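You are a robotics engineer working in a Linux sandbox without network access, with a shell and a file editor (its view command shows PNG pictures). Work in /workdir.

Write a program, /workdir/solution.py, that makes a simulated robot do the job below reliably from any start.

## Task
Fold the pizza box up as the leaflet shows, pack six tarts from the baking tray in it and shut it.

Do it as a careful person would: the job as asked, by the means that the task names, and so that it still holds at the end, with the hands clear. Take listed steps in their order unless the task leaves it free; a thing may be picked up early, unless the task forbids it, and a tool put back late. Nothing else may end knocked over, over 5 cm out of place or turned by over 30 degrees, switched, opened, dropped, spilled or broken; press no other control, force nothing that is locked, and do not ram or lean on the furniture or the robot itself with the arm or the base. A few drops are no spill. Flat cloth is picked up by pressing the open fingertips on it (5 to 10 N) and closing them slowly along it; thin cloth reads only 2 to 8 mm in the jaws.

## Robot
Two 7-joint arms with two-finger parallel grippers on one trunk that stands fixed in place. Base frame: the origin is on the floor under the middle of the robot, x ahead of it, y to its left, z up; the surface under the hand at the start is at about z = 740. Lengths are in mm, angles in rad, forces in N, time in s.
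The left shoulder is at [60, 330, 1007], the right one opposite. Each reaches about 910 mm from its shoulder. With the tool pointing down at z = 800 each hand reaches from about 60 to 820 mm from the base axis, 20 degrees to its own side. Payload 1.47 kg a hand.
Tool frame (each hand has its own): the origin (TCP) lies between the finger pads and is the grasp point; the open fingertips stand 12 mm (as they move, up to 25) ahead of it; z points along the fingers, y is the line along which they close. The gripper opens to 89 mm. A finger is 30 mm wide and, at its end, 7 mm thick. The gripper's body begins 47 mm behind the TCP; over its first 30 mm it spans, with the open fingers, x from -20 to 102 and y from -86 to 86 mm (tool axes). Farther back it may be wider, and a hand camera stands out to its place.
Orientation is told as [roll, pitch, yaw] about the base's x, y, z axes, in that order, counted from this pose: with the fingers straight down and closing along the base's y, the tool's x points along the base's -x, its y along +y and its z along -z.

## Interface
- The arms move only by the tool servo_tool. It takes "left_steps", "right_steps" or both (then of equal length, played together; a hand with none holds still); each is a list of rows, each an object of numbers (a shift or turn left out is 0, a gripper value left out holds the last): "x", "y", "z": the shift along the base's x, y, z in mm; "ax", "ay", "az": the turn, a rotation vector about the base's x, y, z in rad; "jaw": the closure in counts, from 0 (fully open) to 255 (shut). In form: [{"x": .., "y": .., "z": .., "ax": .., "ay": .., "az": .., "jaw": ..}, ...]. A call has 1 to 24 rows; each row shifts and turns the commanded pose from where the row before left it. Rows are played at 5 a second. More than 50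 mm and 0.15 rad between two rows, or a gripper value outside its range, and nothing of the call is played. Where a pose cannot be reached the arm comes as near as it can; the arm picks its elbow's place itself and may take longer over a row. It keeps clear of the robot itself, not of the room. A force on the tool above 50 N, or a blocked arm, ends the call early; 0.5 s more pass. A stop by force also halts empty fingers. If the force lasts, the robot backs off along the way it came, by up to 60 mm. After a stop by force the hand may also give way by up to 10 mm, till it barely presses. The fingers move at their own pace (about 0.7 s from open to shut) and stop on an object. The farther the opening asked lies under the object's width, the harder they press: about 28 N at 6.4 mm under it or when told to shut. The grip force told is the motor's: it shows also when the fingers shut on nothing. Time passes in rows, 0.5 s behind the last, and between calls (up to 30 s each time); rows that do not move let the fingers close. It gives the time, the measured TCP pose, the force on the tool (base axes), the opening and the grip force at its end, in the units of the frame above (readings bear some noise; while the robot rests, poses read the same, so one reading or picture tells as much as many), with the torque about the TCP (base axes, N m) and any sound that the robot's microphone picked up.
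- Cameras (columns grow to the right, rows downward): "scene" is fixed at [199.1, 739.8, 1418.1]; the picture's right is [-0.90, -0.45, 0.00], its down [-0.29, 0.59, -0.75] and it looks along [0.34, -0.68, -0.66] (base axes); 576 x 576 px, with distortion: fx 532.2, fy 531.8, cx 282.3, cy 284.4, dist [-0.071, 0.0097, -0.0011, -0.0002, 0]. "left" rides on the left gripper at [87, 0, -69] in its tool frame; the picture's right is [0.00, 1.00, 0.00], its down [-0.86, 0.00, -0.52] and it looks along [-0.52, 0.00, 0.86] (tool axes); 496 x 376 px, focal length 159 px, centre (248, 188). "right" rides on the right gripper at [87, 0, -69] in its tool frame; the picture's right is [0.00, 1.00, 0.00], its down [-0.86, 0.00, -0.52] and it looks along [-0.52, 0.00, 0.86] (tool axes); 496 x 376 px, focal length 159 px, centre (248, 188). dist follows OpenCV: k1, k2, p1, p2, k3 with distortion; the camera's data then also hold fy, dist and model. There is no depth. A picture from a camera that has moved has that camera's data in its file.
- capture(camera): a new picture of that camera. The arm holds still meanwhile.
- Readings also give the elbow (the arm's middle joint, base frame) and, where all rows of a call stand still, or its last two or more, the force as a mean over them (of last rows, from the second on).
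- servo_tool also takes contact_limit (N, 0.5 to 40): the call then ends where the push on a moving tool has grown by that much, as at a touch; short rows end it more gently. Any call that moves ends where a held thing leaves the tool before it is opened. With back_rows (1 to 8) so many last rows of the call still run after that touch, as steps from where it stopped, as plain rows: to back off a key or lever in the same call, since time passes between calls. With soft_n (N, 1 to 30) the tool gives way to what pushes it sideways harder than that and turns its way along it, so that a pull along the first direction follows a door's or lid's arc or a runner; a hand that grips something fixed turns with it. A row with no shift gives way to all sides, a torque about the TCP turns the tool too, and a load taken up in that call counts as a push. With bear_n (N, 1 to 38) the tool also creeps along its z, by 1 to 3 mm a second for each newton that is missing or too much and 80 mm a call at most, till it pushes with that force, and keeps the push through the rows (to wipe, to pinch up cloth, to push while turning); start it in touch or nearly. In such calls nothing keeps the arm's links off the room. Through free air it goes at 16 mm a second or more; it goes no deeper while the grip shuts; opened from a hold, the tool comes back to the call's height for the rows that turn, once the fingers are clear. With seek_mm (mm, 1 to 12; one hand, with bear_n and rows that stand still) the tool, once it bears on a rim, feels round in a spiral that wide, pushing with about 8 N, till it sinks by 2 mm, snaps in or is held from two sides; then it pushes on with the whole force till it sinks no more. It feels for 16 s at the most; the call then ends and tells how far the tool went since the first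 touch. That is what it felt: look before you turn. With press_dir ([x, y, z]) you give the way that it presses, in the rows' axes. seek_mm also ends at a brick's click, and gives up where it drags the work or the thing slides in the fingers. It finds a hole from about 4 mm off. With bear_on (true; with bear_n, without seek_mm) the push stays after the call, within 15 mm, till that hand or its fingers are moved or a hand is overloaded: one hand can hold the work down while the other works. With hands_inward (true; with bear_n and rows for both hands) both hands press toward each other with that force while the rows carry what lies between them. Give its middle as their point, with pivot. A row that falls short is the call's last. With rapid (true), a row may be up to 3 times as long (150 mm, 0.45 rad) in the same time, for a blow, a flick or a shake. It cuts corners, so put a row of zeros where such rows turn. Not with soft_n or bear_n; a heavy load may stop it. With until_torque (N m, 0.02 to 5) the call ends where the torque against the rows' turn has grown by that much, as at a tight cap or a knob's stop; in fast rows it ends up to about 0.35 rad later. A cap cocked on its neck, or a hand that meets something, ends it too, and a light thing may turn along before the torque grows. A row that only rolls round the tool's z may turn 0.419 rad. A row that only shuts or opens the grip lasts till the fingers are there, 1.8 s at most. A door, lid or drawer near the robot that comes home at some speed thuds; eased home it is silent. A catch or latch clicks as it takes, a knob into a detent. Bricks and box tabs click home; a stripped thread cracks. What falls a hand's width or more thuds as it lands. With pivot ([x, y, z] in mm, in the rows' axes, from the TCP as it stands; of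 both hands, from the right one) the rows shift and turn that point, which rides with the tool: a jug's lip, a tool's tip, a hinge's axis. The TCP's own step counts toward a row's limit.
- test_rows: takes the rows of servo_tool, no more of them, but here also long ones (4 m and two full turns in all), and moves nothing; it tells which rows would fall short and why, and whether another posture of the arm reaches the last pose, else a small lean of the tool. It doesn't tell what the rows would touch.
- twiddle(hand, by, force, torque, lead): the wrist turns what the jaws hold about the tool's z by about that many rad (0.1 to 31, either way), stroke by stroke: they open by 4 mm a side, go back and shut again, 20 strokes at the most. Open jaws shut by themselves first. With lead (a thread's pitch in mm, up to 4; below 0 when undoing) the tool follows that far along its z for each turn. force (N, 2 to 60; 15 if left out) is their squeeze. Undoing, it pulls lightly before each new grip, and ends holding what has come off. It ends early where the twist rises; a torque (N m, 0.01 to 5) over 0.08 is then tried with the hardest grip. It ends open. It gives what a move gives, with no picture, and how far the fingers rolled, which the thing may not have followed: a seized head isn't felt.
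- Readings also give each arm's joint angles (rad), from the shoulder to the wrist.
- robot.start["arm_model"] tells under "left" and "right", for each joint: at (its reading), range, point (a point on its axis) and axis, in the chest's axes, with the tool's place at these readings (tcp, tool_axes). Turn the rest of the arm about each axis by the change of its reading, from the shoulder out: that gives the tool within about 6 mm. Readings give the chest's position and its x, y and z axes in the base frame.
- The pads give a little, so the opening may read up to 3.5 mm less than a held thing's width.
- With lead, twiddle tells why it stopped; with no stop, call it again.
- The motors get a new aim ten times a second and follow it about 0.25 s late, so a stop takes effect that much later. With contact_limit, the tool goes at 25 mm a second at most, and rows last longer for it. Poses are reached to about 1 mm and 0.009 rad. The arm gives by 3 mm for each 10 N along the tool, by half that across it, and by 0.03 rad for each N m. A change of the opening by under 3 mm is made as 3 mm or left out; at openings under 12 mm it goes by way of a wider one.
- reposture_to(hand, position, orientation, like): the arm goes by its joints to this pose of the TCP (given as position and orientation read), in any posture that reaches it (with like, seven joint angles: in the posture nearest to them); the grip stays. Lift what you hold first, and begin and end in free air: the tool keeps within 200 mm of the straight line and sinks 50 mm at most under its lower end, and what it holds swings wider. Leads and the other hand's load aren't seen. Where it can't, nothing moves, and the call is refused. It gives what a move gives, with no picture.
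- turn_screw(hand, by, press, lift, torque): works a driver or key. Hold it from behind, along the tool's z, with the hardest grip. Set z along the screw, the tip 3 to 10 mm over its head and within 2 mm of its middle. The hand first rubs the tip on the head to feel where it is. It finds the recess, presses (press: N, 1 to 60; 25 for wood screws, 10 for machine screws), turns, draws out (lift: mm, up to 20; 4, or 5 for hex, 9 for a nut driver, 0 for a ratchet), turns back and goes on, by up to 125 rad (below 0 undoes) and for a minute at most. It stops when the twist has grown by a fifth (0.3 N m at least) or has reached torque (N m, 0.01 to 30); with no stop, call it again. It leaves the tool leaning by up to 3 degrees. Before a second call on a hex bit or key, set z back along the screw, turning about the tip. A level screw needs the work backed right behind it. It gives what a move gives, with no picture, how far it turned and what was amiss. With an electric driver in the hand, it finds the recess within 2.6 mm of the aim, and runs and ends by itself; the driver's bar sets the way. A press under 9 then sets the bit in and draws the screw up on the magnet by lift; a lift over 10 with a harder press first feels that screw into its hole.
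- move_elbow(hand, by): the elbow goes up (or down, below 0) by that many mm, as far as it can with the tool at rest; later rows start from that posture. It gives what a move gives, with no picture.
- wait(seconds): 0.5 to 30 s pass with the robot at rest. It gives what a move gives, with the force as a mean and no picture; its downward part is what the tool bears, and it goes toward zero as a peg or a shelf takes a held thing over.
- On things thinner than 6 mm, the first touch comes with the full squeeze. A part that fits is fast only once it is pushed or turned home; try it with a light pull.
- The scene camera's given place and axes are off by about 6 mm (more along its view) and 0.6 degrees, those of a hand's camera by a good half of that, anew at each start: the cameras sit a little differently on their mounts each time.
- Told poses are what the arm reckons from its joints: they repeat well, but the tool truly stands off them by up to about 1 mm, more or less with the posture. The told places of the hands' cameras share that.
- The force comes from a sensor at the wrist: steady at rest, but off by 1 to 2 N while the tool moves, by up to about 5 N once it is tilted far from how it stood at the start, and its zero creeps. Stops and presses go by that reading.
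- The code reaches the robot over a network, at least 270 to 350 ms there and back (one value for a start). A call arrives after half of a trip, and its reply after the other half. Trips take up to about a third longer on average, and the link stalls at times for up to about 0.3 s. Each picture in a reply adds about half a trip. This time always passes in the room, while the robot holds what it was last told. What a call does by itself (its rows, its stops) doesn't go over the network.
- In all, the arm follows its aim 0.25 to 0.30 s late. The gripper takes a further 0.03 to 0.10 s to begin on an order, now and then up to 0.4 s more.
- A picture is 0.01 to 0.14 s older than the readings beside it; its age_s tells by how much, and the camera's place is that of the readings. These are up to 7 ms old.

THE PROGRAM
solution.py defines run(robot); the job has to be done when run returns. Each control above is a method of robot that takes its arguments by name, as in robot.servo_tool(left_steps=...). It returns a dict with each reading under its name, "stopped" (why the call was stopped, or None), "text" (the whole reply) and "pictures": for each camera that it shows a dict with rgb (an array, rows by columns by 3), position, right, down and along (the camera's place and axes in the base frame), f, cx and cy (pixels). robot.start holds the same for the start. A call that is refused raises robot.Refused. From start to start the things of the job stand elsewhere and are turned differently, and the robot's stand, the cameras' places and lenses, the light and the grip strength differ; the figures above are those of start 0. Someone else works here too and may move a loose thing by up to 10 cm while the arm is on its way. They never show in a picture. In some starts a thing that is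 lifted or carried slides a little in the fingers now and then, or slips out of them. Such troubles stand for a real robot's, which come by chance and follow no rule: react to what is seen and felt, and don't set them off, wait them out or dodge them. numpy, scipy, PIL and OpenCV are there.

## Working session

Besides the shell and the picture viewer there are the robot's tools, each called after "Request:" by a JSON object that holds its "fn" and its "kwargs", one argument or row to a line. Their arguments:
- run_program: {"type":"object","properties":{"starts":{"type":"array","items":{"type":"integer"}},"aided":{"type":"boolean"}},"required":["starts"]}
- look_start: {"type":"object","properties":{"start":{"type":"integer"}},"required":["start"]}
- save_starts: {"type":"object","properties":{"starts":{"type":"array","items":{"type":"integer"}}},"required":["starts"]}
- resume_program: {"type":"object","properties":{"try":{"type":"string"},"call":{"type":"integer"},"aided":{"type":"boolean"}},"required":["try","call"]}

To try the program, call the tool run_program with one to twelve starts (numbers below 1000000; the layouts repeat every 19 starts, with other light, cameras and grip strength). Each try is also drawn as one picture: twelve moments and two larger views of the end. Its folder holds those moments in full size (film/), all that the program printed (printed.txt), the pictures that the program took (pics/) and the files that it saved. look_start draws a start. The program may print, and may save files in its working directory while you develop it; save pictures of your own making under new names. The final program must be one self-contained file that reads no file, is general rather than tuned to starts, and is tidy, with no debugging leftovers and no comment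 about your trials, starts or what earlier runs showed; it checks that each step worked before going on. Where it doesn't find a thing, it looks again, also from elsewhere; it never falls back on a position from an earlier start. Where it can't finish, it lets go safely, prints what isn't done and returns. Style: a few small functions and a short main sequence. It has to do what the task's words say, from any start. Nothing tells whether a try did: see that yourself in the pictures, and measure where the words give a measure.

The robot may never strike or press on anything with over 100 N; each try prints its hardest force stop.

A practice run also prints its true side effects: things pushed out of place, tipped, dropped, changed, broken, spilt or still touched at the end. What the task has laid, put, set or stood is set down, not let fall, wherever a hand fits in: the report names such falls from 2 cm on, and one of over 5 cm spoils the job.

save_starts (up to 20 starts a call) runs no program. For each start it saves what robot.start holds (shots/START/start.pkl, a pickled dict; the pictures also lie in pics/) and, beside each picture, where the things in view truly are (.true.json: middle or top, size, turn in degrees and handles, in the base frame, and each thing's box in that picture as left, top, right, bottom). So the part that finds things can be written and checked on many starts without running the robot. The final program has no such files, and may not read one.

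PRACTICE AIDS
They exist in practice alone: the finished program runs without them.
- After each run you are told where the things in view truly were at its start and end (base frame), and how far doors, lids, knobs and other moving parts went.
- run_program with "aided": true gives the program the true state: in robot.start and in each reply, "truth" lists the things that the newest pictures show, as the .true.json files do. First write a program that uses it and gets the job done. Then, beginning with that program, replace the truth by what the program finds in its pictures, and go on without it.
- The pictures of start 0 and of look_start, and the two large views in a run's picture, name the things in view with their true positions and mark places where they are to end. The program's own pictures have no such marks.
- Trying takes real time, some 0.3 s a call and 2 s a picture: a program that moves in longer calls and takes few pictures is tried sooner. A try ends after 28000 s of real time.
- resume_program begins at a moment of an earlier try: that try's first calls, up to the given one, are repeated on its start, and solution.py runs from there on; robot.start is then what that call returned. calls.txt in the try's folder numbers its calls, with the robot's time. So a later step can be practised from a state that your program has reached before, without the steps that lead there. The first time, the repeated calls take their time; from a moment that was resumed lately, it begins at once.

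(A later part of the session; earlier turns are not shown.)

```bash
cd /workdir && ls && wc -l src/*.py && cat src/a_base.py src/b_model.py
```

```text
dev.py
exp
geo.py
ik.py
lay.py
lg
lib0.py
lib1.py
mk
mont
off.py
ov
pics
runs
shots
sm
solution.py
src
start0
tmp
  224 src/a_base.py
  108 src/b_model.py
  225 src/c_vision.py
  122 src/d_job.py
  311 src/e_fold.py
  373 src/f_lid.py
 1363 total
"""Fold a pizza box from its flat blank, pack six tarts in it and shut it.

Lengths are in mm, angles in degrees and forces in N. The box frame has its origin on the table
under the middle of the bottom panel: u runs across the box, v from the front wall to the lid.
"""
import re
from contextlib import suppress
from dataclasses import dataclass, field, replace
from typing import NamedTuple

import cv2
import numpy as np
from scipy.spatial.transform import Rotation

HANDS = ("left", "right")
SHOULDER = {"left": np.array([60.0, 330.0, 1007.0]), "right": np.array([60.0, -330.0, 1007.0])}
WRIST, REACH = 265.0, 695.0           # from the TCP back to the wrist, and at most from there to the shoulder
TABLE = 740.0
UP = np.array([0.0, 0.0, 1.0])
OPEN = 88.7              # the widest opening of the jaws
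SLACK = 8.7              # a narrow opening at which empty jaws never squeeze
FINGER = 15.0            # half a finger's width


class Trouble(Exception):
    """A step cannot be finished."""


# ---------------------------------------------------------------------------------- geometry

def sin(angle):
    return np.sin(np.radians(angle))


def cos(angle):
    return np.cos(np.radians(angle))


def turn(axis, angle):
    return Rotation.from_euler(axis, angle, degrees=True).as_matrix()


def attitude(yaw, roll=0.0, pitch=0.0):
    """Tool axes: fingers down, turned by yaw, then tipped towards +y (roll) and -x (pitch)."""
    return turn("y", pitch) @ turn("x", roll) @ turn("z", yaw) @ np.diag([-1.0, 1.0, -1.0])


def tip_length(opening):
    """How far the fingertips stand ahead of the TCP."""
    return np.sqrt(55.0 ** 2 - (opening / 2 - 9) ** 2) - 30.1


class Pose(NamedTuple):
    tcp: np.ndarray
    axes: np.ndarray
    opening: float

    def shifted(self, by):
        return self._replace(tcp=self.tcp + by)

    def opened(self, opening):
        return self._replace(opening=opening)

    @property
    def tip(self):
        return self.tcp + self.axes[:, 2] * tip_length(self.opening)


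def tip_at(point, axes, opening=SLACK, aside=0.0):
    """The pose that has the fingertips' middle, or the spot `aside` along the tool's y, at point."""
    return Pose(point - axes @ [0.0, aside, tip_length(opening)], axes, opening)


def leant(axes, towards, angle):
    """These tool axes with the fingers tipped towards a level direction."""
    hinge = np.cross(towards, UP)
    return Rotation.from_rotvec(np.radians(angle) * hinge / np.linalg.norm(hinge)).as_matrix() @ axes


def reaching(hand, pose):
    """This pose, leant about its fingertips as far as it takes to be within the arm's reach."""
    for angle in range(31):
        trial = tip_at(pose.tip, leant(pose.axes, pose.tip - SHOULDER[hand], angle), pose.opening)
        if np.linalg.norm(trial.tcp - WRIST * trial.axes[:, 2] - SHOULDER[hand]) < REACH:
            break
    return trial


def twist_between(start, end):
    return Rotation.from_matrix(end.axes @ start.axes.T).as_rotvec()


def rows_needed(start, end, step):
    return int(np.ceil(max(np.linalg.norm(end.tcp - start.tcp) / step,
                           np.linalg.norm(twist_between(start, end)) / 0.12, 1)))


def between(start, end, count):
    """The poses of so many rows from start to end."""
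    twist = twist_between(start, end)
    return [Pose(start.tcp + (end.tcp - start.tcp) * share,
                 Rotation.from_rotvec(twist * share).as_matrix() @ start.axes, end.opening)
            for share in np.arange(1, count + 1) / count]


# -------------------------------------------------------------------------------------- arms

class Arms:
    """Both arms, moved through absolute poses."""

    JOINT_GIVE = np.array([1.7, 1.15, 1.2, 1.45, 0.9, 0.4, 0.0]) * 1e-6   # rad for each N mm

    def __init__(self, robot):
        self.robot, self.now, self.model = robot, robot.start, robot.start["arm_model"]
        self.aim = {hand: self.pose(hand) for hand in HANDS}
        self.heard = ""

    def pose(self, hand):
        axes = Rotation.from_euler("xyz", self.now[hand + "_orientation"]).as_matrix()
        return Pose(np.array(self.now[hand + "_position"], float), axes @ attitude(0),
                    self.width(hand))

    def width(self, hand):
        return float(self.now[hand + "_width"])

    def squeeze(self, hand):
        return float(self.now[hand + "_gripper_force"])

    def force(self, hand):
        return np.array(self.now[hand + "_wrist_force"], float)

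    def give(self, hand):
        """The matrix that tells how far the tool yields to a force in the present posture."""
        model = self.model[hand]
        axes, shift, joints = np.eye(3), np.zeros(3), []
        for axis, point, zero, angle in zip(np.array(model["axis"]), np.array(model["point"]),
                                            model["at"], self.now[hand + "_joint angles"]):
            joints.append((axes @ axis, axes @ point + shift))
            bend = Rotation.from_rotvec(axis * (angle - zero)).as_matrix()
            axes, shift = axes @ bend, shift + axes @ (point - bend @ point)
        tcp = axes @ np.array(model["tcp"]) + shift
        levers = np.array([np.cross(axis, tcp - point) for axis, point in joints])
        return levers.T @ (self.JOINT_GIVE[:, None] * levers) + 0.18 * np.eye(3)

    def wait(self, seconds):
        self.note(self.robot.wait(seconds=seconds))

    def note(self, reply):
        self.now = reply
        self.heard += reply.get("heard") or ""

    def rows(self, hand, poses):
        rows, last = [], self.aim[hand]
        for pose in poses:
            row = dict(zip(("x", "y", "z", "ax", "ay", "az"),
                           np.r_[pose.tcp - last.tcp, twist_between(last, pose)].tolist()))
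            if pose.opening != last.opening:
                row["jaw"] = int(np.clip(round(255 * (1 - pose.opening / OPEN)), 0, 255))
            rows.append(row)
            last = pose
        return rows

    def plan(self, paths, step, count):
        """Cut paths of equally many poses into rows, so that the hands pass their poses together."""
        plan = {hand: [self.aim[hand]] for hand in paths}
        for goals in zip(*paths.values()):
            rows = max(count, *(rows_needed(plan[hand][-1], goal, step) for hand, goal in zip(paths, goals)))
            for hand, goal in zip(paths, goals):
                plan[hand] += between(plan[hand][-1], goal, rows)
        return {hand: poses[1:] for hand, poses in plan.items()}

    def move(self, paths, step=40.0, count=1, touch=None):
        """Move the hands along their lists of poses, in `count` rows or more to each pose.

        With `touch` the move ends where the push has grown by so much; it then returns False.
        """
        plan = self.plan(paths, step, count)
        while any(plan.values()):
            steps = {hand + "_steps": self.rows(hand, poses[:24]) for hand, poses in plan.items()}
            self.note(self.robot.servo_tool(**steps, **({"contact_limit": touch} if touch else {})))
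            stop = self.now["stopped"]
            if not stop:
                self.aim.update({hand: poses[:24][-1] for hand, poses in plan.items()})
                plan = {hand: poses[24:] for hand, poses in plan.items()}
                self.check_arrival(plan)
                continue
            done = int((re.findall(r"row (\d+)", stop) or [1])[0]) - 1
            rest = {hand: poses[done:] or poses[-1:] for hand, poses in plan.items()}
            size = len(next(iter(rest.values())))
            rest = {hand: rest.get(hand, [self.aim[hand]] * size) for hand in HANDS}
            self.aim = {hand: self.pose(hand) for hand in HANDS}
            if "held thing left" in stop:
                plan = self.plan(rest, 40.0, 1)
            elif touch:
                self.move({hand: poses[:1] for hand, poses in rest.items() if hand not in paths})
                return False
            else:
                raise Trouble("a move was stopped: " + stop)
        return True

    def check_arrival(self, hands):
        for hand in hands:
            pose, aim = self.pose(hand), self.aim[hand]
            error = np.linalg.norm(np.r_[pose.tcp - aim.tcp, 100 * twist_between(pose, aim)])
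            if error > (48 if np.linalg.norm(self.force(hand)) > 4 else 10):
                self.aim.update({hand: self.pose(hand).opened(self.aim[hand].opening) for hand in hands})
                raise Trouble("the %s hand does not reach its place" % hand)

    def go(self, hand, *path, **options):
        return self.move({hand: list(path)}, **options)

    def settle(self, hand, *path, **options):
        """Move through free air, and count further moves from where the hand then reads."""
        self.go(hand, *path, path[-1], **options)
        self.aim[hand] = self.aim[hand]._replace(tcp=self.pose(hand).tcp)

    def land(self, hand, contact, press, above=20.0):
        """Come down on the table or the card so gently that nothing bounces, and press on it."""
        self.settle(hand, contact.shifted(UP * above), contact.shifted(UP * 5), step=25)
        free, sink = self.force(hand), -self.give(hand) @ UP
        self.go(hand, contact.shifted(UP * 2), contact, contact.shifted(sink * min(press, 4)),
                contact.shifted(sink * min(press, 0.8 * press + 1)), count=3)
        if press > 10:
            self.go(hand, self.aim[hand].shifted(self.give(hand) @ (self.force(hand) - free - UP * press)), count=2)

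# ----------------------------------------------------------------------------------- the box

CARD = 2.7               # thickness
HALF_U, HALF_V = 96.5, 101.5          # the creases round the bottom panel
SIDE_EDGE, EAR_CREASE = 142.0, 98.5
TOP_CREASE, INNER_CREASE, FRONT_EDGE = -146.4, -153.4, -197.0
LID_CREASE, WING_CREASE, FLAP_CREASE, FLAP_EDGE = 146.9, 91.4, 340.0, 378.0
RIM = 47.8               # height of the finished front wall
TART, TART_TOP = 52.0, 23.0           # a tart's width, and its rim's height over the table
NEAR, FAR = -1, 1        # the signs of u
FRONT, BACK = -1, 1      # the signs of v


class Panel(NamedTuple):
    parent: object
    crease: tuple        # a point of the crease, on the flat blank
    axis: tuple          # the panel folds up about this direction
    outline: list


def strip(start, end, half, half_at_end=None):
    far = half_at_end or half
    return [(-half, start), (half, start), (far, end), (-far, end)]


def blank_panels():
    panels = {
        "bottom": Panel(None, (0, 0), (1, 0), strip(-HALF_V, HALF_V, HALF_U)),
        "front": Panel("bottom", (0, -HALF_V), (-1, 0), strip(-HALF_V, TOP_CREASE, 97.5)),
        "top": Panel("front", (0, TOP_CREASE), (-1, 0), strip(TOP_CREASE, INNER_CREASE, 94.5)),
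        "inner": Panel("top", (0, INNER_CREASE), (-1, 0), strip(INNER_CREASE, FRONT_EDGE, 94, 91.5)),
        "back": Panel("bottom", (0, HALF_V), (1, 0), strip(HALF_V, LID_CREASE, 97)),
        "lid": Panel("back", (0, LID_CREASE), (1, 0), strip(LID_CREASE, FLAP_CREASE, 92.5)),
        "flap": Panel("lid", (0, FLAP_CREASE), (1, 0), strip(FLAP_CREASE, FLAP_EDGE, 88, 76))}
    side = [(HALF_U, -EAR_CREASE), (SIDE_EDGE, -EAR_CREASE), (SIDE_EDGE, EAR_CREASE),
            (HALF_U, EAR_CREASE)]
    wing = [(91.4, 153.5), (98.5, 154), (106.4, 159), (115.4, 169), (122.4, 180), (129.6, 193.5),
            (129.6, 320.5), (91.4, 334)]
    tab = [(37, FRONT_EDGE), (38.5, -200), (69.5, -200), (71, FRONT_EDGE)]
    for su in (NEAR, FAR):
        for name, parent, crease, outline in (("side", "bottom", HALF_U, side),
                                              ("wing", "lid", WING_CREASE, wing),
                                              ("tab", "inner", 0, tab)):
            panels[name, su] = Panel(parent, (su * crease, 0), (0, -su),
                                     [(su * u, v) for u, v in outline])
        for sv, end in ((FRONT, 157.2), (BACK, 151.8)):
            ear = [(100, EAR_CREASE), (140.4, EAR_CREASE), (140.4, end - 19), (130.5, end), (100, end)]
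            panels["ear", su, sv] = Panel(("side", su), (0, sv * EAR_CREASE), (sv, 0),
                                          [(su * u, sv * v) for u, v in ear])
    return panels


PANELS = blank_panels()


@dataclass(frozen=True)
class Box:
    """Where the box is, how far it is tipped over its front edge, and its creases' angles."""
    x: float
    y: float
    yaw: float
    tilt: float = 0.0
    folds: dict = field(default_factory=dict)

    def folded(self, folds):
        return replace(self, folds={**self.folds, **folds})

    def fold(self, name):
        return self.folds.get(name, 0.0)

    def loose(self, others=()):
        """The creases that have been bent and are not locked, and these others."""
        locked = ("front", "top", "inner", "side") if self.fold("inner") > 80 else ()
        return [name for name in PANELS if name in others or name in self.folds
                and name not in locked and name[0] not in locked]

    @property
    def axes(self):
        return turn("z", self.yaw) @ turn("x", self.tilt)

    def way(self, u, v, h=0.0):
        return self.axes @ [u, v, h]

    def at(self, u, v, h=0.0):
        edge = HALF_V + CARD / 2
        return [self.x, self.y, TABLE] + turn("z", self.yaw) @ [0, -edge, 0] + self.way(u, v + edge, h)

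    def holds(self, point):
        """Whether a point lies over the bottom panel."""
        return np.abs((point - self.at(0, 0)) @ self.axes)[:2].max() < HALF_U

    def facing(self, yaw, roll=0.0, pitch=0.0):
        return self.axes @ attitude(yaw, roll, pitch)

    def panel(self, name):
        """The axes and origin that carry a point of the flat blank's middle plane to its place."""
        parent, crease, axis, _ = PANELS[name]
        if parent is None:
            return self.axes, self.at(0, 0, CARD / 2)
        axes, origin = self.panel(parent)
        bend = Rotation.from_rotvec(np.radians(self.fold(name)) * np.r_[axis, 0]).as_matrix()
        return axes @ bend, origin + axes @ (np.eye(3) - bend) @ np.r_[crease, 0]

    def on(self, name, u, v, h=0.0):
        axes, origin = self.panel(name)
        return origin + axes @ [u, v, h]
```

```bash
cd /workdir && cat src/c_vision.py src/d_job.py
```

```text
# ------------------------------------------------------------------------------------ vision

def edge_samples(outline, spacing=6.0):
    """Points along an outline, each with a neighbour that has the panel on its left."""
    corners = np.array(outline, float)
    if cv2.contourArea(corners.astype("f4"), oriented=True) < 0:
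        corners = corners[::-1]
    pairs = []
    for start, end in zip(corners, np.roll(corners, -1, axis=0)):
        length = np.linalg.norm(end - start)
        count = max(1, int(length / spacing))
        for share in (np.arange(count) + 0.5) / count:
            point = start + (end - start) * share
            pairs.append((point, point + (end - start) / length))
    return np.array(pairs)


SAMPLES = {name: edge_samples(panel.outline) for name, panel in PANELS.items()}


def within(outline, points):
    """Which of the points lie within a convex outline."""
    corners = np.array(outline, float)
    edges = np.roll(corners, -1, axis=0) - corners
    offsets = points[:, None] - corners
    sides = edges[:, 0] * offsets[..., 1] - edges[:, 1] * offsets[..., 0]
    return (sides >= 0).all(1) | (sides <= 0).all(1)


@dataclass
class Camera:
    """What is learnt of a hand's camera: its mount's error (mm, degrees) and the card's warmth."""
    mount: np.ndarray
    card: float


def warmth(rgb):
    """log(red / blue), which tells card and tarts from the table and the robot in any shade."""
    return np.log(rgb[..., 0] / rgb[..., 2])


def smooth(picture):
    return cv2.GaussianBlur(np.asarray(picture["rgb"], "f4"), (0, 0), 0.7) + 2.0


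def new_camera(picture):
    white_gripper = smooth(picture)[-25:, 170:330]
    return Camera(np.zeros(6), float(np.median(warmth(white_gripper))) + 0.52)


class View:
    """A picture of a hand's camera."""

    CONTRAST = 0.3       # the card is at least so much warmer than the table

    def __init__(self, picture, camera):
        self.camera, self.rgb = camera, smooth(picture)
        self.told_place = np.array(picture["position"], float)
        self.told_axes = np.array([picture[key] for key in ("right", "down", "along")], float)
        self.focal, self.centre = picture["f"], np.array([picture["cx"], picture["cy"]]) - 0.5
        self.warmth = warmth(self.rgb) - camera.card
        self.card = np.clip(1 + self.warmth / self.CONTRAST, 0, 1)
        self.excess = self.rgb[..., 0] - np.exp(camera.card - 0.4).astype("f4") * self.rgb[..., 2]

    def pose(self):
        """The camera's place and axes, corrected for its mount."""
        mount = self.camera.mount
        return (self.told_place + mount[:3] @ self.told_axes,
                Rotation.from_rotvec(np.radians(mount[3:])).as_matrix() @ self.told_axes)

    def project(self, points):
        place, axes = self.pose()
        local = (points - place) @ axes.T
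        return self.centre + self.focal * local[..., :2] / np.maximum(local[..., 2:], 1.0)

    def shows(self, pixels, margin=2):
        return ((pixels > margin) & (pixels < 2 * self.centre - margin)).all(-1)

    def read(self, image, pixels):
        pixels = np.clip(pixels, -9, 9999).astype("f4").reshape(len(pixels), -1, 2)
        return cv2.remap(image, pixels, None, cv2.INTER_LINEAR, borderMode=cv2.BORDER_REPLICATE)

    def faces(self, box):
        """For each panel the axes and origin of the face that is turned to the camera."""
        place, faces = self.pose()[0], {}
        for name in PANELS:
            axes, origin = box.panel(name)
            lift = np.clip((place - origin) @ axes[:, 2], -CARD / 2, CARD / 2)
            faces[name] = axes, origin + axes[:, 2] * lift
        return faces

    def covers(self, box, pixels):
        """Which of the pixels the box would cover."""
        place, axes = self.pose()
        rays = np.c_[(pixels - self.centre) / self.focal, np.ones(len(pixels))] @ axes
        covered = np.zeros(len(pixels), bool)
        for name, (face, origin) in self.faces(box).items():
            eye, local = (place - origin) @ face, rays @ face
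            depth = -eye[2] / np.where(np.abs(local[:, 2]) < 1e-9, 1e-9, local[:, 2])
            covered |= (depth > 0) & within(PANELS[name].outline, eye[:2] + local[:, :2] * depth[:, None])
        return covered

    def edge_points(self, box):
        """The places of all edge samples, each with its neighbour."""
        return np.concatenate([origin + SAMPLES[name] @ axes[:, :2].T
                               for name, (axes, origin) in self.faces(box).items()])

    def edges(self, box):
        return self.project(self.edge_points(box))

    def silhouette(self, box):
        """The samples on the box's expected outline: their numbers, pixels and outward normals."""
        edges = self.edges(box)
        pixels, along = edges[:, 0], edges[:, 1] - edges[:, 0]
        normals = along[:, ::-1] * [1, -1] / (np.linalg.norm(along, axis=1, keepdims=True) + 1e-9)
        probes = pixels + normals * np.array([-4.0, -1.0, 1.0, 4.0])[:, None, None]
        covered = self.covers(box, probes.reshape(-1, 2)).reshape(4, -1)
        keep = (covered[0] == covered[1]) & (covered[2] == covered[3]) & (covered[0] != covered[3])
        keep = np.flatnonzero(keep & self.shows(pixels, 5))
        return keep, pixels[keep], normals[keep] * np.where(covered[0, keep], 1, -1)[:, None]

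    def find_edges(self, pixels, normals, reach):
        """How far along each normal the card ends, and whether such an edge is seen at all."""
        offsets = np.arange(-reach - 3, reach + 3.1, 0.5)
        lines = pixels[:, None] + normals[:, None] * offsets[:, None]
        steps = cv2.filter2D(self.read(self.card, lines), -1, np.array([[1.0] * 6 + [0] + [-1.0] * 6]) / 6)
        steps[:, :6] = steps[:, -6:] = 0
        best = (steps - 0.15 * np.abs(offsets) / reach).argmax(1)
        slope = np.maximum(-np.gradient(self.read(self.excess, lines), axis=1), 0) ** 2
        slope *= np.abs(np.arange(len(offsets)) - best[:, None]) <= 4
        return slope @ offsets / (slope.sum(1) + 1e-9), steps[np.arange(len(best)), best] > 0.35


def fit(views, box, creases=(), cameras=(), reaches=(12, 12, 6, 3, 3)):
    """Fit the box's outline to the views: its place, and if asked these creases and the mounts.

    Returns the box and the share of its outline that was seen where it should be.
    """
    guess = np.r_[box.x, box.y, box.yaw, [box.fold(name) for name in creases], np.zeros(6 * len(cameras))]
    spread = np.r_[30, 30, 8, [15] * len(creases), [5, 5, 5, 0.6, 0.6, 0.6] * len(cameras)]

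    def apply(values):
        for camera, mount in zip(cameras, values[3 + len(creases):].reshape(-1, 6)):
            camera.mount = mount
        return replace(box, x=values[0], y=values[1], yaw=values[2]).folded(dict(zip(creases, values[3:])))

    def heights(values, outlines):
        trial = apply(values)
        return np.concatenate([(view.edges(trial)[keep, 0] * normals).sum(1)
                               for view, (keep, _, normals) in zip(views, outlines)])

    values = np.concatenate([guess[:3 + len(creases)]] + [camera.mount for camera in cameras])
    for reach in reaches:
        outlines = [view.silhouette(apply(values)) for view in views]
        if min(len(keep) for keep, _, _ in outlines) < 10:
            return box, 0.0
        gaps, seen = map(np.concatenate, zip(*[view.find_edges(pixels, normals, reach)
                                               for view, (_, pixels, normals) in zip(views, outlines)]))
        base = heights(values, outlines)
        slopes = np.array([heights(values + 0.01 * unit, outlines) - base for unit in np.eye(len(values))]).T / 0.01
        change = np.zeros(len(values))
        for scale in np.geomspace(reach, reach / 5, 6):
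            weights = seen / (1 + ((gaps - slopes @ change) / scale) ** 2) ** 2
            change = np.linalg.solve(slopes.T @ (weights[:, None] * slopes) + np.diag(4 / spread ** 2),
                                     slopes.T @ (weights * gaps) + 4 * (guess - values) / spread ** 2)
        values = values + change
    return apply(values), np.mean(seen & (np.abs(gaps - slopes @ change) < 1.5))


def search(view, box, span=130.0, swing=36.0):
    """The place within `span` and `swing` of this one where the box's outline shows best."""
    keep, _, normals = view.silhouette(box)
    if len(keep) < 10:
        return box
    place, axes = view.pose()
    points = view.edge_points(box)[keep[::2], 0]
    across = np.cross(np.cross(points - place, normals[::2] @ axes[:2]), points - place)
    across *= 12 / np.linalg.norm(across, axis=1, keepdims=True)
    probes = np.r_[points - across, points + across] - [box.x, box.y, 0]
    steps = np.arange(-span, span + 1, 10.0)
    spots = np.array([[box.x + x, box.y + y, 0] for x in steps for y in steps])
    best = (-np.inf, box)
    for yaw in np.arange(-swing, swing + 1, 4.0):
        pixels = view.project(spots[:, None] + probes @ turn("z", yaw).T)
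        card = (view.read(view.card, pixels) - 0.5) * view.shows(pixels)
        score = card[:, :len(points)].sum(1) - card[:, len(points):].sum(1)
        x, y, _ = spots[score.argmax()]
        if score.max() > best[0]:
            best = (score.max(), replace(box, x=x, y=y, yaw=box.yaw + yaw))
    return best[1]


def likeliest_fold(view, box, name):
    """The box with this crease at the angle that explains the picture best, the expected if in doubt."""
    pixels = np.mgrid[2:view.card.shape[1]:4, 2:view.card.shape[0]:4].reshape(2, -1).T.astype(float)
    card = view.read(view.card, pixels)[:, 0] > 0.5
    trials = [box] + [box.folded({name: float(angle)}) for angle in range(-10, 121, 10)]
    misses = [np.sum(view.covers(trial, pixels) != card) for trial in trials]
    misses[0] -= 12
    return trials[int(np.argmin(misses))]


def find_tarts(view, middle, span):
    """The middles of the tarts' tops that the view shows within `span` of a place."""
    cell = max(1.0, span / 150)
    steps = np.arange(-span, span + 0.1, cell)
    grid = np.stack(np.broadcast_arrays(middle[0] + steps[:, None], middle[1] + steps, TABLE + TART_TOP), -1)
    pixels = view.project(grid)
    red, _, blue = np.moveaxis(view.read(view.rgb, pixels), -1, 0)
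    pastry = (np.clip((red - np.exp(view.camera.card + 0.1) * blue) / 35, 0, 1) * view.shows(pixels)).astype("f4")
    around = np.arange(-int(32 / cell), int(32 / cell) + 1) * cell
    radius = np.hypot(*np.meshgrid(around, around))

    def mean(inner, outer):
        ring = ((radius >= inner) & (radius < outer)).astype("f4")
        return cv2.filter2D(pastry, -1, ring / ring.sum())

    score = (mean(18, TART / 2) - mean(TART / 2, 32)) * (mean(0, 20) > 0.5)
    tarts = []
    while score.max() > 0.2:
        peak = grid[np.unravel_index(score.argmax(), score.shape)]
        tarts.append(peak)
        score[np.linalg.norm(grid - peak, axis=-1) < 0.85 * TART] = 0
    return tarts

# ----------------------------------------------------------------------------------- looking

class Job:
    """The robot, its cameras and what is known of the box and the tray."""

    def __init__(self, robot):
        self.robot, self.arms = robot, Arms(robot)
        self.cameras = {hand: new_camera(robot.start["pictures"][hand]) for hand in HANDS}
        self.box = None
        self.tray = []           # where the tarts were first seen
        self.packed = []         # the slots of the box that have been filled
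        self.holder = None       # the hand that holds the box
        self.pressing = None     # its pose, while it presses the box straight down
        self.source = None       # the pose at which the last tart was taken

    def view(self, hand, pose=None):
        if pose is not None:
            self.arms.go(hand, *[reaching(hand, pose)] * 2)
        return View(self.robot.capture(camera=hand)["pictures"][hand], self.cameras[hand])

    def lookouts(self, hand):
        """Poses from which this hand sees the box, the best first."""
        box = self.box
        high = 270 if box.fold("back") > 15 else 150
        v = 130 if hand == "left" else -110
        return [Pose(box.at(u, v + dv, high + dh), box.facing(180), SLACK)
                for u, dv, dh in ((-40, 0, 0), (0, -20, 70), (-70, 30, 120))]

    def measure(self, hand, *creases):
        """Look at the box and bring it up to date; these creases may be far from where they were."""
        for pose in self.lookouts(hand):
            view = self.view(hand, pose)
            for moved in (False, True):
                box, share = fit([view], search(view, self.box) if moved else self.box)
                for name in creases:
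                    box = likeliest_fold(view, box, name)
                box, share = fit([view], box, box.loose(creases), reaches=(8, 6, 3, 3))
                if share > 0.45:
                    self.box = box
                    return box
        raise Trouble("the box is not to be seen")


def other(hand):
    return HANDS[hand == "left"]


def attempts(what, count=3):
    """Count tries at a step; the caller leaves the loop once the step has worked."""
    yield from range(count)
    raise Trouble(what)


def find_blank(job):
    camera, guess = job.cameras["left"], Box(540, 220, 0)
    stations = [Pose(np.array([x, y, TABLE + 300]), attitude(90), OPEN) for x, y in ((450, 250), (550, 100), (500, 400))]
    for station in [None] + stations:
        view = job.view("left", station)
        box, share = fit([view], search(view, guess, 240, 72), cameras=[camera])
        if share > 0.6:
            job.box = box
            return
        camera.mount = np.zeros(6)
    raise Trouble("the blank is not to be seen")


def near(point, others, distance):
    return any(np.linalg.norm(point[:2] - other[:2]) < distance for other in others)


def survey(job, wanted):
    """Look over the table until two views agree on so many tarts outside the box."""
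    middle = np.mean(job.tray, axis=0)[:2] if job.tray else np.array([620.0, -120.0])
    sightings, tarts = [], []
    for dx, dy, height in ((-60, -30, 230), (-50, 50, 230), (-110, 140, 290), (-20, -90, 260),
                           (-150, -40, 290), (-60, 0, 330), (-160, 220, 300)):
        station = np.array([min(middle[0] + dx, 630), middle[1] + dy, TABLE + height])
        view = job.view("right", Pose(station, attitude(180), SLACK))
        seen = [tart for tart in find_tarts(view, middle, 330) if not job.box.holds(tart)]
        tarts += [tart for tart in seen if near(tart, sightings, 15) and not near(tart, tarts, 35)]
        sightings += seen
        if len(tarts) >= wanted:
            break
        if seen and not job.tray:
            middle = np.median(sightings, axis=0)[:2]
    return tarts


def find_tray(job):
    aside = Pose(np.array([430.0, -300.0, TABLE + 260]), attitude(-90), SLACK)
    job.arms.go("right", aside)
    tarts = survey(job, 6)
    job.arms.go("right", aside)
    if len(tarts) < 6:
        raise Trouble("six tarts are not to be seen")
    job.tray = sorted(tarts, key=lambda tart: np.linalg.norm(tart - np.median(tarts, axis=0)))[:6]


def tray_edge(job):
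    """The y of the tray's edge on the box's side."""
    return max(tart[1] for tart in job.tray) + 45


def calibrate(job):
    """Learn how the cameras sit on the hands, from views of the flat blank."""
    arms = job.arms
    for _ in attempts("the cameras' views of the blank do not agree"):
        box = job.box
        views = []
        for yaw, u in ((180, 0), (135, -20), (90, 0)):
            arms.move({"left": [Pose(box.at(u, 150, 130), box.facing(yaw), SLACK)] * 2,
                       "right": [Pose(box.at(u, -130, 130), box.facing(-yaw), SLACK)] * 2})
            views += [job.view(hand) for hand in HANDS]
        box, _ = fit(views[:1], search(views[0], box))
        job.box, share = fit(views, box, cameras=list(job.cameras.values()), reaches=(16, 12, 8, 6, 3, 3))
        if share > 0.6:
            break
    for view in views[:2]:
        bottom = np.array([job.box.at(u, v) for u in (-50, 0, 50) for v in (-50, -25, 0, 25, 50)])
        view.camera.card += float(np.median(view.read(view.warmth, view.project(bottom))))
```

```bash
cd /workdir && cat src/e_fold.py
```

```text
# ------------------------------------------------------------------------- the flat blank

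def slanted(hand, point, box):
    """Fingers slanted by 45 degrees, away from the other hand, with their lowest edge at point."""
    axes = box.facing(90, -45) if hand == "left" else box.facing(270, 45)
    return tip_at(point + UP * FINGER * sin(45), axes)


def turned(box, yaw):
    """The flat blank turned to this yaw, about the point that rests when its front is pushed aside."""
    x, y, _ = box.at(0, 300) - turn("z", yaw) @ [0, 300, 0]
    return replace(box, x=x, y=y, yaw=yaw)


def drag_blank(job, x, y):
    """Slide the blank towards a place under the left hand's trailing fingertips, which slip by a third."""
    arms, box = job.arms, job.box
    way = np.array([x - box.x, y - box.y, 0])
    way *= min(1, 120 / np.linalg.norm(way))
    axes = leant(box.facing(180), -way, 17)
    lowest = np.abs(axes[2, :2]) @ [FINGER, SLACK / 2 + 7]
    contact = tip_at(box.at(0, 25, CARD + lowest) - 0.3 * way, axes)
    arms.land("left", contact, 7)
    arms.go("left", arms.aim["left"].shifted(1.5 * way), step=12)
    arms.go("left", arms.aim["left"].shifted(UP * 25), count=2)
    job.box = replace(box, x=box.x + way[0], y=box.y + way[1])


def turn_blank(job, by):
    """Turn the blank by pushing on the edge of a side, near the front."""
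    arms, box = job.arms, job.box

    def beside(place, gap, height):
        return tip_at(place.at(-np.sign(by) * (SIDE_EDGE + FINGER + gap), -85, height), place.facing(180))

    arms.land("left", beside(box, 12, 0), 0, 40)
    path = [turned(box, box.yaw + share * by) for share in np.linspace(0, 1, 15)]
    arms.go("left", *[beside(place, 0, 0) for place in path], step=8)
    job.box = path[-1]
    arms.go("left", beside(job.box, 10, 3), beside(job.box, 10, 40), count=2)


def bring_blank(job):
    """Lay the blank beside the tray, where both hands reach all its edges."""
    find_blank(job)
    job.arms.go("left", job.arms.aim["left"]._replace(axes=attitude(90), opening=SLACK))
    find_tray(job)
    x = np.mean(job.tray, axis=0)[0] - 130
    target = Box(np.clip(x, 445, 500), tray_edge(job) + 250, -15)
    for _ in attempts("the blank cannot be moved into reach", 24):
        box = job.measure("left")
        stage, skew = turned(target, box.yaw), target.yaw - box.yaw
        x, y = (min(stage.x, 515), stage.y) if abs(skew) > 4 else (target.x, target.y)
        if np.hypot(box.x - x, box.y - y) > (30 if abs(skew) > 4 else 14):
            drag_blank(job, x, y)
        elif abs(skew) > 4:
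            turn_blank(job, np.clip(skew, -20, 20))
        else:
            break
    calibrate(job)


# ------------------------------------------------------------------------ sides and ears

def hold_down(job, hand):
    """Press the bottom panel to the table with this hand, and look at it with the other."""
    arms = job.arms
    if job.holder != hand:
        let_up(job)
        stand_back(job, other(hand))
        box = job.measure(hand)
        contact = slanted(hand, box.at(0, 10, CARD) if hand == "left" else box.at(15, -35, CARD), box)
        arms.go(hand, contact.shifted(UP * 80), step=25)
        arms.land(hand, contact, min(32, 26 / arms.give(hand)[2, 2]))      # yielding farther counts as blocked
        job.holder, job.pressing = hand, arms.aim[hand]
    job.measure(other(hand))


def bracing(job, force):
    """The pose in which the hand that holds the box down also pushes it along the table."""
    return job.pressing.shifted(job.arms.give(job.holder) @ force)


def let_up(job):
    """Take away the hand that presses the box down."""
    hand, job.holder = job.holder, None
    if hand:
        pose = job.arms.aim[hand]._replace(tcp=job.arms.pose(hand).tcp)
        job.arms.go(hand, pose.shifted(UP * 3), pose.shifted(UP * 130), count=3)


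def stand_back(job, hand):
    """Leave the room over the box's bottom to the other hand."""
    job.arms.go(hand, tip_at(job.box.at(-20, 210 if hand == "left" else -200, 130), job.box.facing(180)))


def break_side(job, crease, inward, push=16.5, lift=6.4):
    """Push on a flat side's free edge and lift it by friction, so that its crease keeps a bend.

    Returns the point of the crease as it was felt.
    """
    arms, length = job.arms, SIDE_EDGE - HALF_U

    def at(distance, height, force=np.zeros(3)):
        point = crease - inward * (distance + FINGER) + UP * height
        return tip_at(point + arms.give("left") @ force, job.box.facing(180))

    arms.land("left", at(length + 6, 0), 2, 90)
    arms.move({"left": [at(length, 0, inward * push * 0.7 - UP * 6)],
               "right": [bracing(job, -inward * 7)]}, count=4)
    crease = arms.pose("left").opened(SLACK).tip + inward * (length + FINGER)
    path = [at(length, 0, inward * push - UP * 3)]
    for angle in np.r_[0:20:3, 22:51:4]:
        along, normal = inward * cos(angle) - UP * sin(angle), inward * sin(angle) + UP * cos(angle)
        path.append(at(length * cos(angle), length * sin(angle),
                       push * along + lift * min(1, angle / 15) * normal))
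    arms.move({"left": path, "right": [bracing(job, -inward * 11)] * len(path)})
    arms.move({"left": [at(length + 8, 27), at(length + 8, 3)], "right": [job.pressing] * 2}, count=3)
    return crease


def roll_side(job, crease, inward, push):
    """Get under a side that stands off the table and bend it well past upright."""
    arms, box, give = job.arms, job.box, job.arms.give("left")

    def at(distance, height, push=6.0, press=0.0):
        point = crease - inward * (distance + FINGER) + UP * height + box.way(0, 50)
        return tip_at(point + give @ (inward * push - UP * press), box.facing(180))

    def against(angle):
        return at(33 * cos(angle) + CARD / 2 * sin(angle), CARD / 2 * (1 - cos(angle)) + 33 * sin(angle),
                  7.5 * sin(angle), -7.5 * cos(angle))

    free = arms.force("left")
    arms.move({"left": [at(53, 3, 0)], "right": [bracing(job, -inward * 8)]})
    arms.go("left", at(43, 3, 1), at(37, 13, 3), at(30, 22, 5), at(20, 30), at(10, 33),
            *[against(angle) for angle in (90, 105, 120, 135, 145, 152)], count=3)
    for _ in range(3):
        felt = np.linalg.norm(arms.force("left") - free)
        arms.go("left", arms.aim["left"].shifted(give @ (0.5 * inward - UP) * np.clip(push - felt, -5, 5)), count=2)
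    arms.wait(10)
    arms.go("left", at(-22, 30), at(-5, 38), at(20, 45), at(25, 90), step=15)
    arms.go("right", job.pressing)


def fold_side(job, su):
    name = ("side", su)
    for attempt in attempts("a side wall does not stay up", 4):
        box = job.measure("left", name)
        if box.fold(name) > 80:
            return
        crease, inward = box.at(su * HALF_U, 0), box.way(-su, 0)
        if box.fold(name) < 15:
            crease = break_side(job, crease, inward)
        else:
            start = tip_at(box.at(su * (SIDE_EDGE + 8 + FINGER), 0, 3), box.facing(180))
            job.arms.settle("left", start.shifted(UP * 90), start)
        roll_side(job, crease, inward, 19 + 2 * attempt)
        job.box = box.folded({name: 88.0, ("ear", su, FRONT): -15.0, ("ear", su, BACK): -15.0})


def fold_sides(job):
    hold_down(job, "right")
    for su in (NEAR, FAR):
        fold_side(job, su)


def fold_ear(job, hand, su, sv):
    """Sweep an ear round its upright crease with the shut fingers."""
    arms, name = job.arms, ("ear", su, sv)

    def at(angle, height=10.0):
        clear = 11 * abs(sin(angle)) + FINGER * abs(cos(angle)) + CARD / 2
        along, inward = 30 * cos(angle) + clear * sin(angle), 30 * sin(angle) - clear * cos(angle)
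        point = job.box.at(su * (HALF_U - inward), sv * (EAR_CREASE + along), height)
        return reaching(hand, tip_at(point, job.box.facing(180)))

    for _ in attempts("an ear does not stay folded in", 4):
        if job.box.fold(name) > 60:
            return
        hold_down(job, other(hand))
        arms.settle(hand, at(-60, 80), at(-60, 55))
        if arms.go(hand, *[at(angle) for angle in np.linspace(-60, 152, 15)], touch=8):
            arms.wait(5)
            arms.go(hand, at(130), at(100), at(80), at(65), step=20)
            job.box = job.box.folded({name: 88.0})
        arms.go(hand, reaching(hand, arms.aim[hand].shifted(UP * 70)), step=20)
        job.measure(hand, name)


def fold_ears(job):
    for hand, sv in (("left", BACK), ("right", FRONT)):
        for su in (FAR, NEAR):
            fold_ear(job, hand, su, sv)


# ------------------------------------------------------------------------------- the front

def lift_front(job):
    """Lift the front panels' edge with one finger, get the other one under it and bend their crease."""
    arms, box = job.arms, job.box
    edge, spread = box.at(0, FRONT_EDGE), 21.5

    def at(finger, depth, height, slope=0.0, lean=0.0, push=0.0, press=0.0):
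        """The near (-1), the far (1) or both (0) fingers on the edge; slope raises the far one."""
        axes = box.axes @ turn("x", lean) @ turn("z", 5 * finger) @ turn("y", -slope) @ attitude(270)
        corner = edge + box.way(finger * spread, depth, height) + arms.give("right") @ box.way(0, push, -press)
        return tip_at(corner - axes[:, 0] * FINGER, axes, 2 * spread - 7, finger * spread)

    arms.land("right", at(1, -6, 0), 3, 90)
    arms.go("right", at(1, 0, 0, push=6, press=5), count=4)
    edge = edge + arms.pose("right").tcp - at(1, 0, 0).tcp
    arms.go("right", *[at(*stage) for stage in (
        (1, 0, 0, 0, 0, 9, 3), (1, 0, 4, 4, 0, 9), (1, 0.3, 8, 8, 0, 9), (1, 0.8, 11, 12, 0, 9),
        (0, 0.8, 6.5, 12, 0, 9), (-1, 1.5, 2, 12, 0, 9), (-1, 4, 8, 8, 8, 9), (0, 9, 16, 0, 25, 9),
        (0, 17, 28, 0, 30, 8), (0, 27, 44, 0, 30, 6), (0, 41, 59, 0, 30, 5), (0, 56, 69, 0, 25, 4))], count=2)
    arms.go("right", at(0, 15, 45, 0, 25), at(0, -25, 40, 0, 15), at(0, -35, 60), count=2)


def pushing_front(job, wall, bend, lean, reach, push, opening=0.0):
    """The right hand's inner finger on the outside of the front panels, `reach` from their free edge."""
    top = max(bend / 2, bend - 13)
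    box = job.box.folded({"front": wall, "top": top, "inner": bend - top})
    axes, (_, along, normal) = box.facing(180, lean), box.panel("inner")[0].T
    if wall + bend < 90 - lean:
        along, normal = axes[:, 2], -axes[:, 1]
    point = box.on("inner", 0, FRONT_EDGE, -CARD / 2) + along * reach
    return tip_at(point + job.arms.give("right") @ normal * push, axes, opening, -opening / 2 - 7)


def raise_front(job):
    """Push the lifted front panels upright, bend them at the wall's top and open the jaws over it.

    The jaws are shut for the push, as a single finger folds up when its back is pushed.
    Returns False if the panels were not felt.
    """
    arms = job.arms
    start = pushing_front(job, 18, 0, 0, 18, 0).shifted(job.box.way(0, -10))
    arms.settle("right", start.shifted(UP * 40), start)
    free = arms.force("right")
    arms.go("right", *[pushing_front(job, *stage) for stage in (
        (20, 2, 10, 18, 0), (28, 8, 20, 18, 2), (38, 10, 20, 18, 2), (50, 10, 15, 18, 2), (62, 10, 5, 18, 2),
        (75, 12, 0, 18, 2), (88, 14, 0, 18, 2), (90, 28, 0, 18, 6), (90, 40, 2, 17, 7), (90, 52, 4, 16, 7),
        (90, 63, 5, 14, 7), (90, 73, 5, 13, 6))], count=2)
    arms.wait(3)
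    if np.linalg.norm(arms.force("right") - free) < 1.5:
        return False
    job.box = job.box.folded({"front": 50.0, "top": 57.0, "inner": 50.0})
    arms.go("right", *[pushing_front(job, 90, 73, 5, 9 - opening / 20, 6, opening) for opening in range(13, 62, 4)])
    arms.go("right", *[pushing_front(job, 90, bend, 8, 5, 5, opening) for bend, opening in (
        (82, 61), (92, 61), (94, 57), (96, 53), (97, 49), (98, 45))], count=2)
    return True


def catch_front(job):
    """Push a front that has sprung back upright again with the outer finger, the inner one over its top."""
    box = job.box
    job.arms.go("right", *[tip_at(box.at(0, depth - HALF_V, height), box.facing(180, lean), opening, opening / 2)
                           for depth, height, lean, opening in (
        (-75, 90, 50, 70), (-60, 12, 50, 70), (-35, 12, 50, 70), (-20, 28, 50, 70), (-1, 38, 50, 70),
        (-1, 38, 50, 52), (-1, 38, 30, 46), (-1, 37, 8, 42))], count=3)


def roll_front_over(job):
    """With a finger on either side of the wall, turn the inner wall down and pinch it to the wall."""
    arms, box = job.arms, job.box

    def inner_finger(depth, height, opening, press=0.0, lean=0.0):
        point = box.at(0, depth - HALF_V, height) - arms.give("right") @ UP * press
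        return tip_at(point, box.facing(180, lean), opening, -opening / 2)

    for bend, reach, opening, lean in ((100, 31, 42, 8), (108, 32, 42, 6), (116, 34, 42, 4), (125, 36, 42, 2),
                                       (135, 38, 38, 0), (145, 40, 33, 0), (153, 42, 29, 0)):
        arms.go("right", inner_finger(6.5 + reach * sin(bend) - CARD / 2 * cos(bend),
                                      45.5 + reach * cos(bend) + CARD / 2 * sin(bend), opening, 6, lean), count=2)
    arms.go("right", inner_finger(27, 4, 29, 2), count=2)
    # The fingers rise as they shut, which lifts the tabs over the bottom panel.
    for opening, height in ((23, 4), (17, 6), (11, 9), (0, 11), (0, 14), (0, 18)):
        arms.go("right", inner_finger(opening / 2 + max(opening, 9.7) / 2 - CARD / 2, height, opening), count=3)
        if opening == 0 and arms.width("right") < 11.5:
            break
    arms.go("right", inner_finger(18, height, 29), count=3)
    arms.go("right", inner_finger(18, 80, 29), count=4)


def press_front_home(job):
    arms = job.arms
    top = tip_at(job.box.at(0, 6 - HALF_V, RIM), job.box.facing(180), 0)
    arms.land("right", top, 5, 25)
    give = arms.give("right")
    arms.go("right", *[top.shifted(-give @ UP * push) for push in (10, 15, 20, 25, 30, 30)], count=3)
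    arms.go("right", top.shifted(UP * 25), count=3)


def fold_front(job):
    arms = job.arms
    for _ in attempts("the front wall does not lock", 4):
        hold_down(job, "left")
        arms.go("left", bracing(job, job.box.way(0, -5)))
        bent = job.box.fold("top") > 0
        (catch_front if bent else lift_front)(job)
        if bent or raise_front(job):
            arms.go("left", job.pressing)
            roll_front_over(job)
            press_front_home(job)
        stand_back(job, "right")
        if arms.heard.count("click") >= 2:
            break
    job.box = job.box.folded({"front": 89.5, "top": 90.0, "inner": 90.0, ("side", NEAR): 89.0, ("side", FAR): 89.0})
    let_up(job)
```

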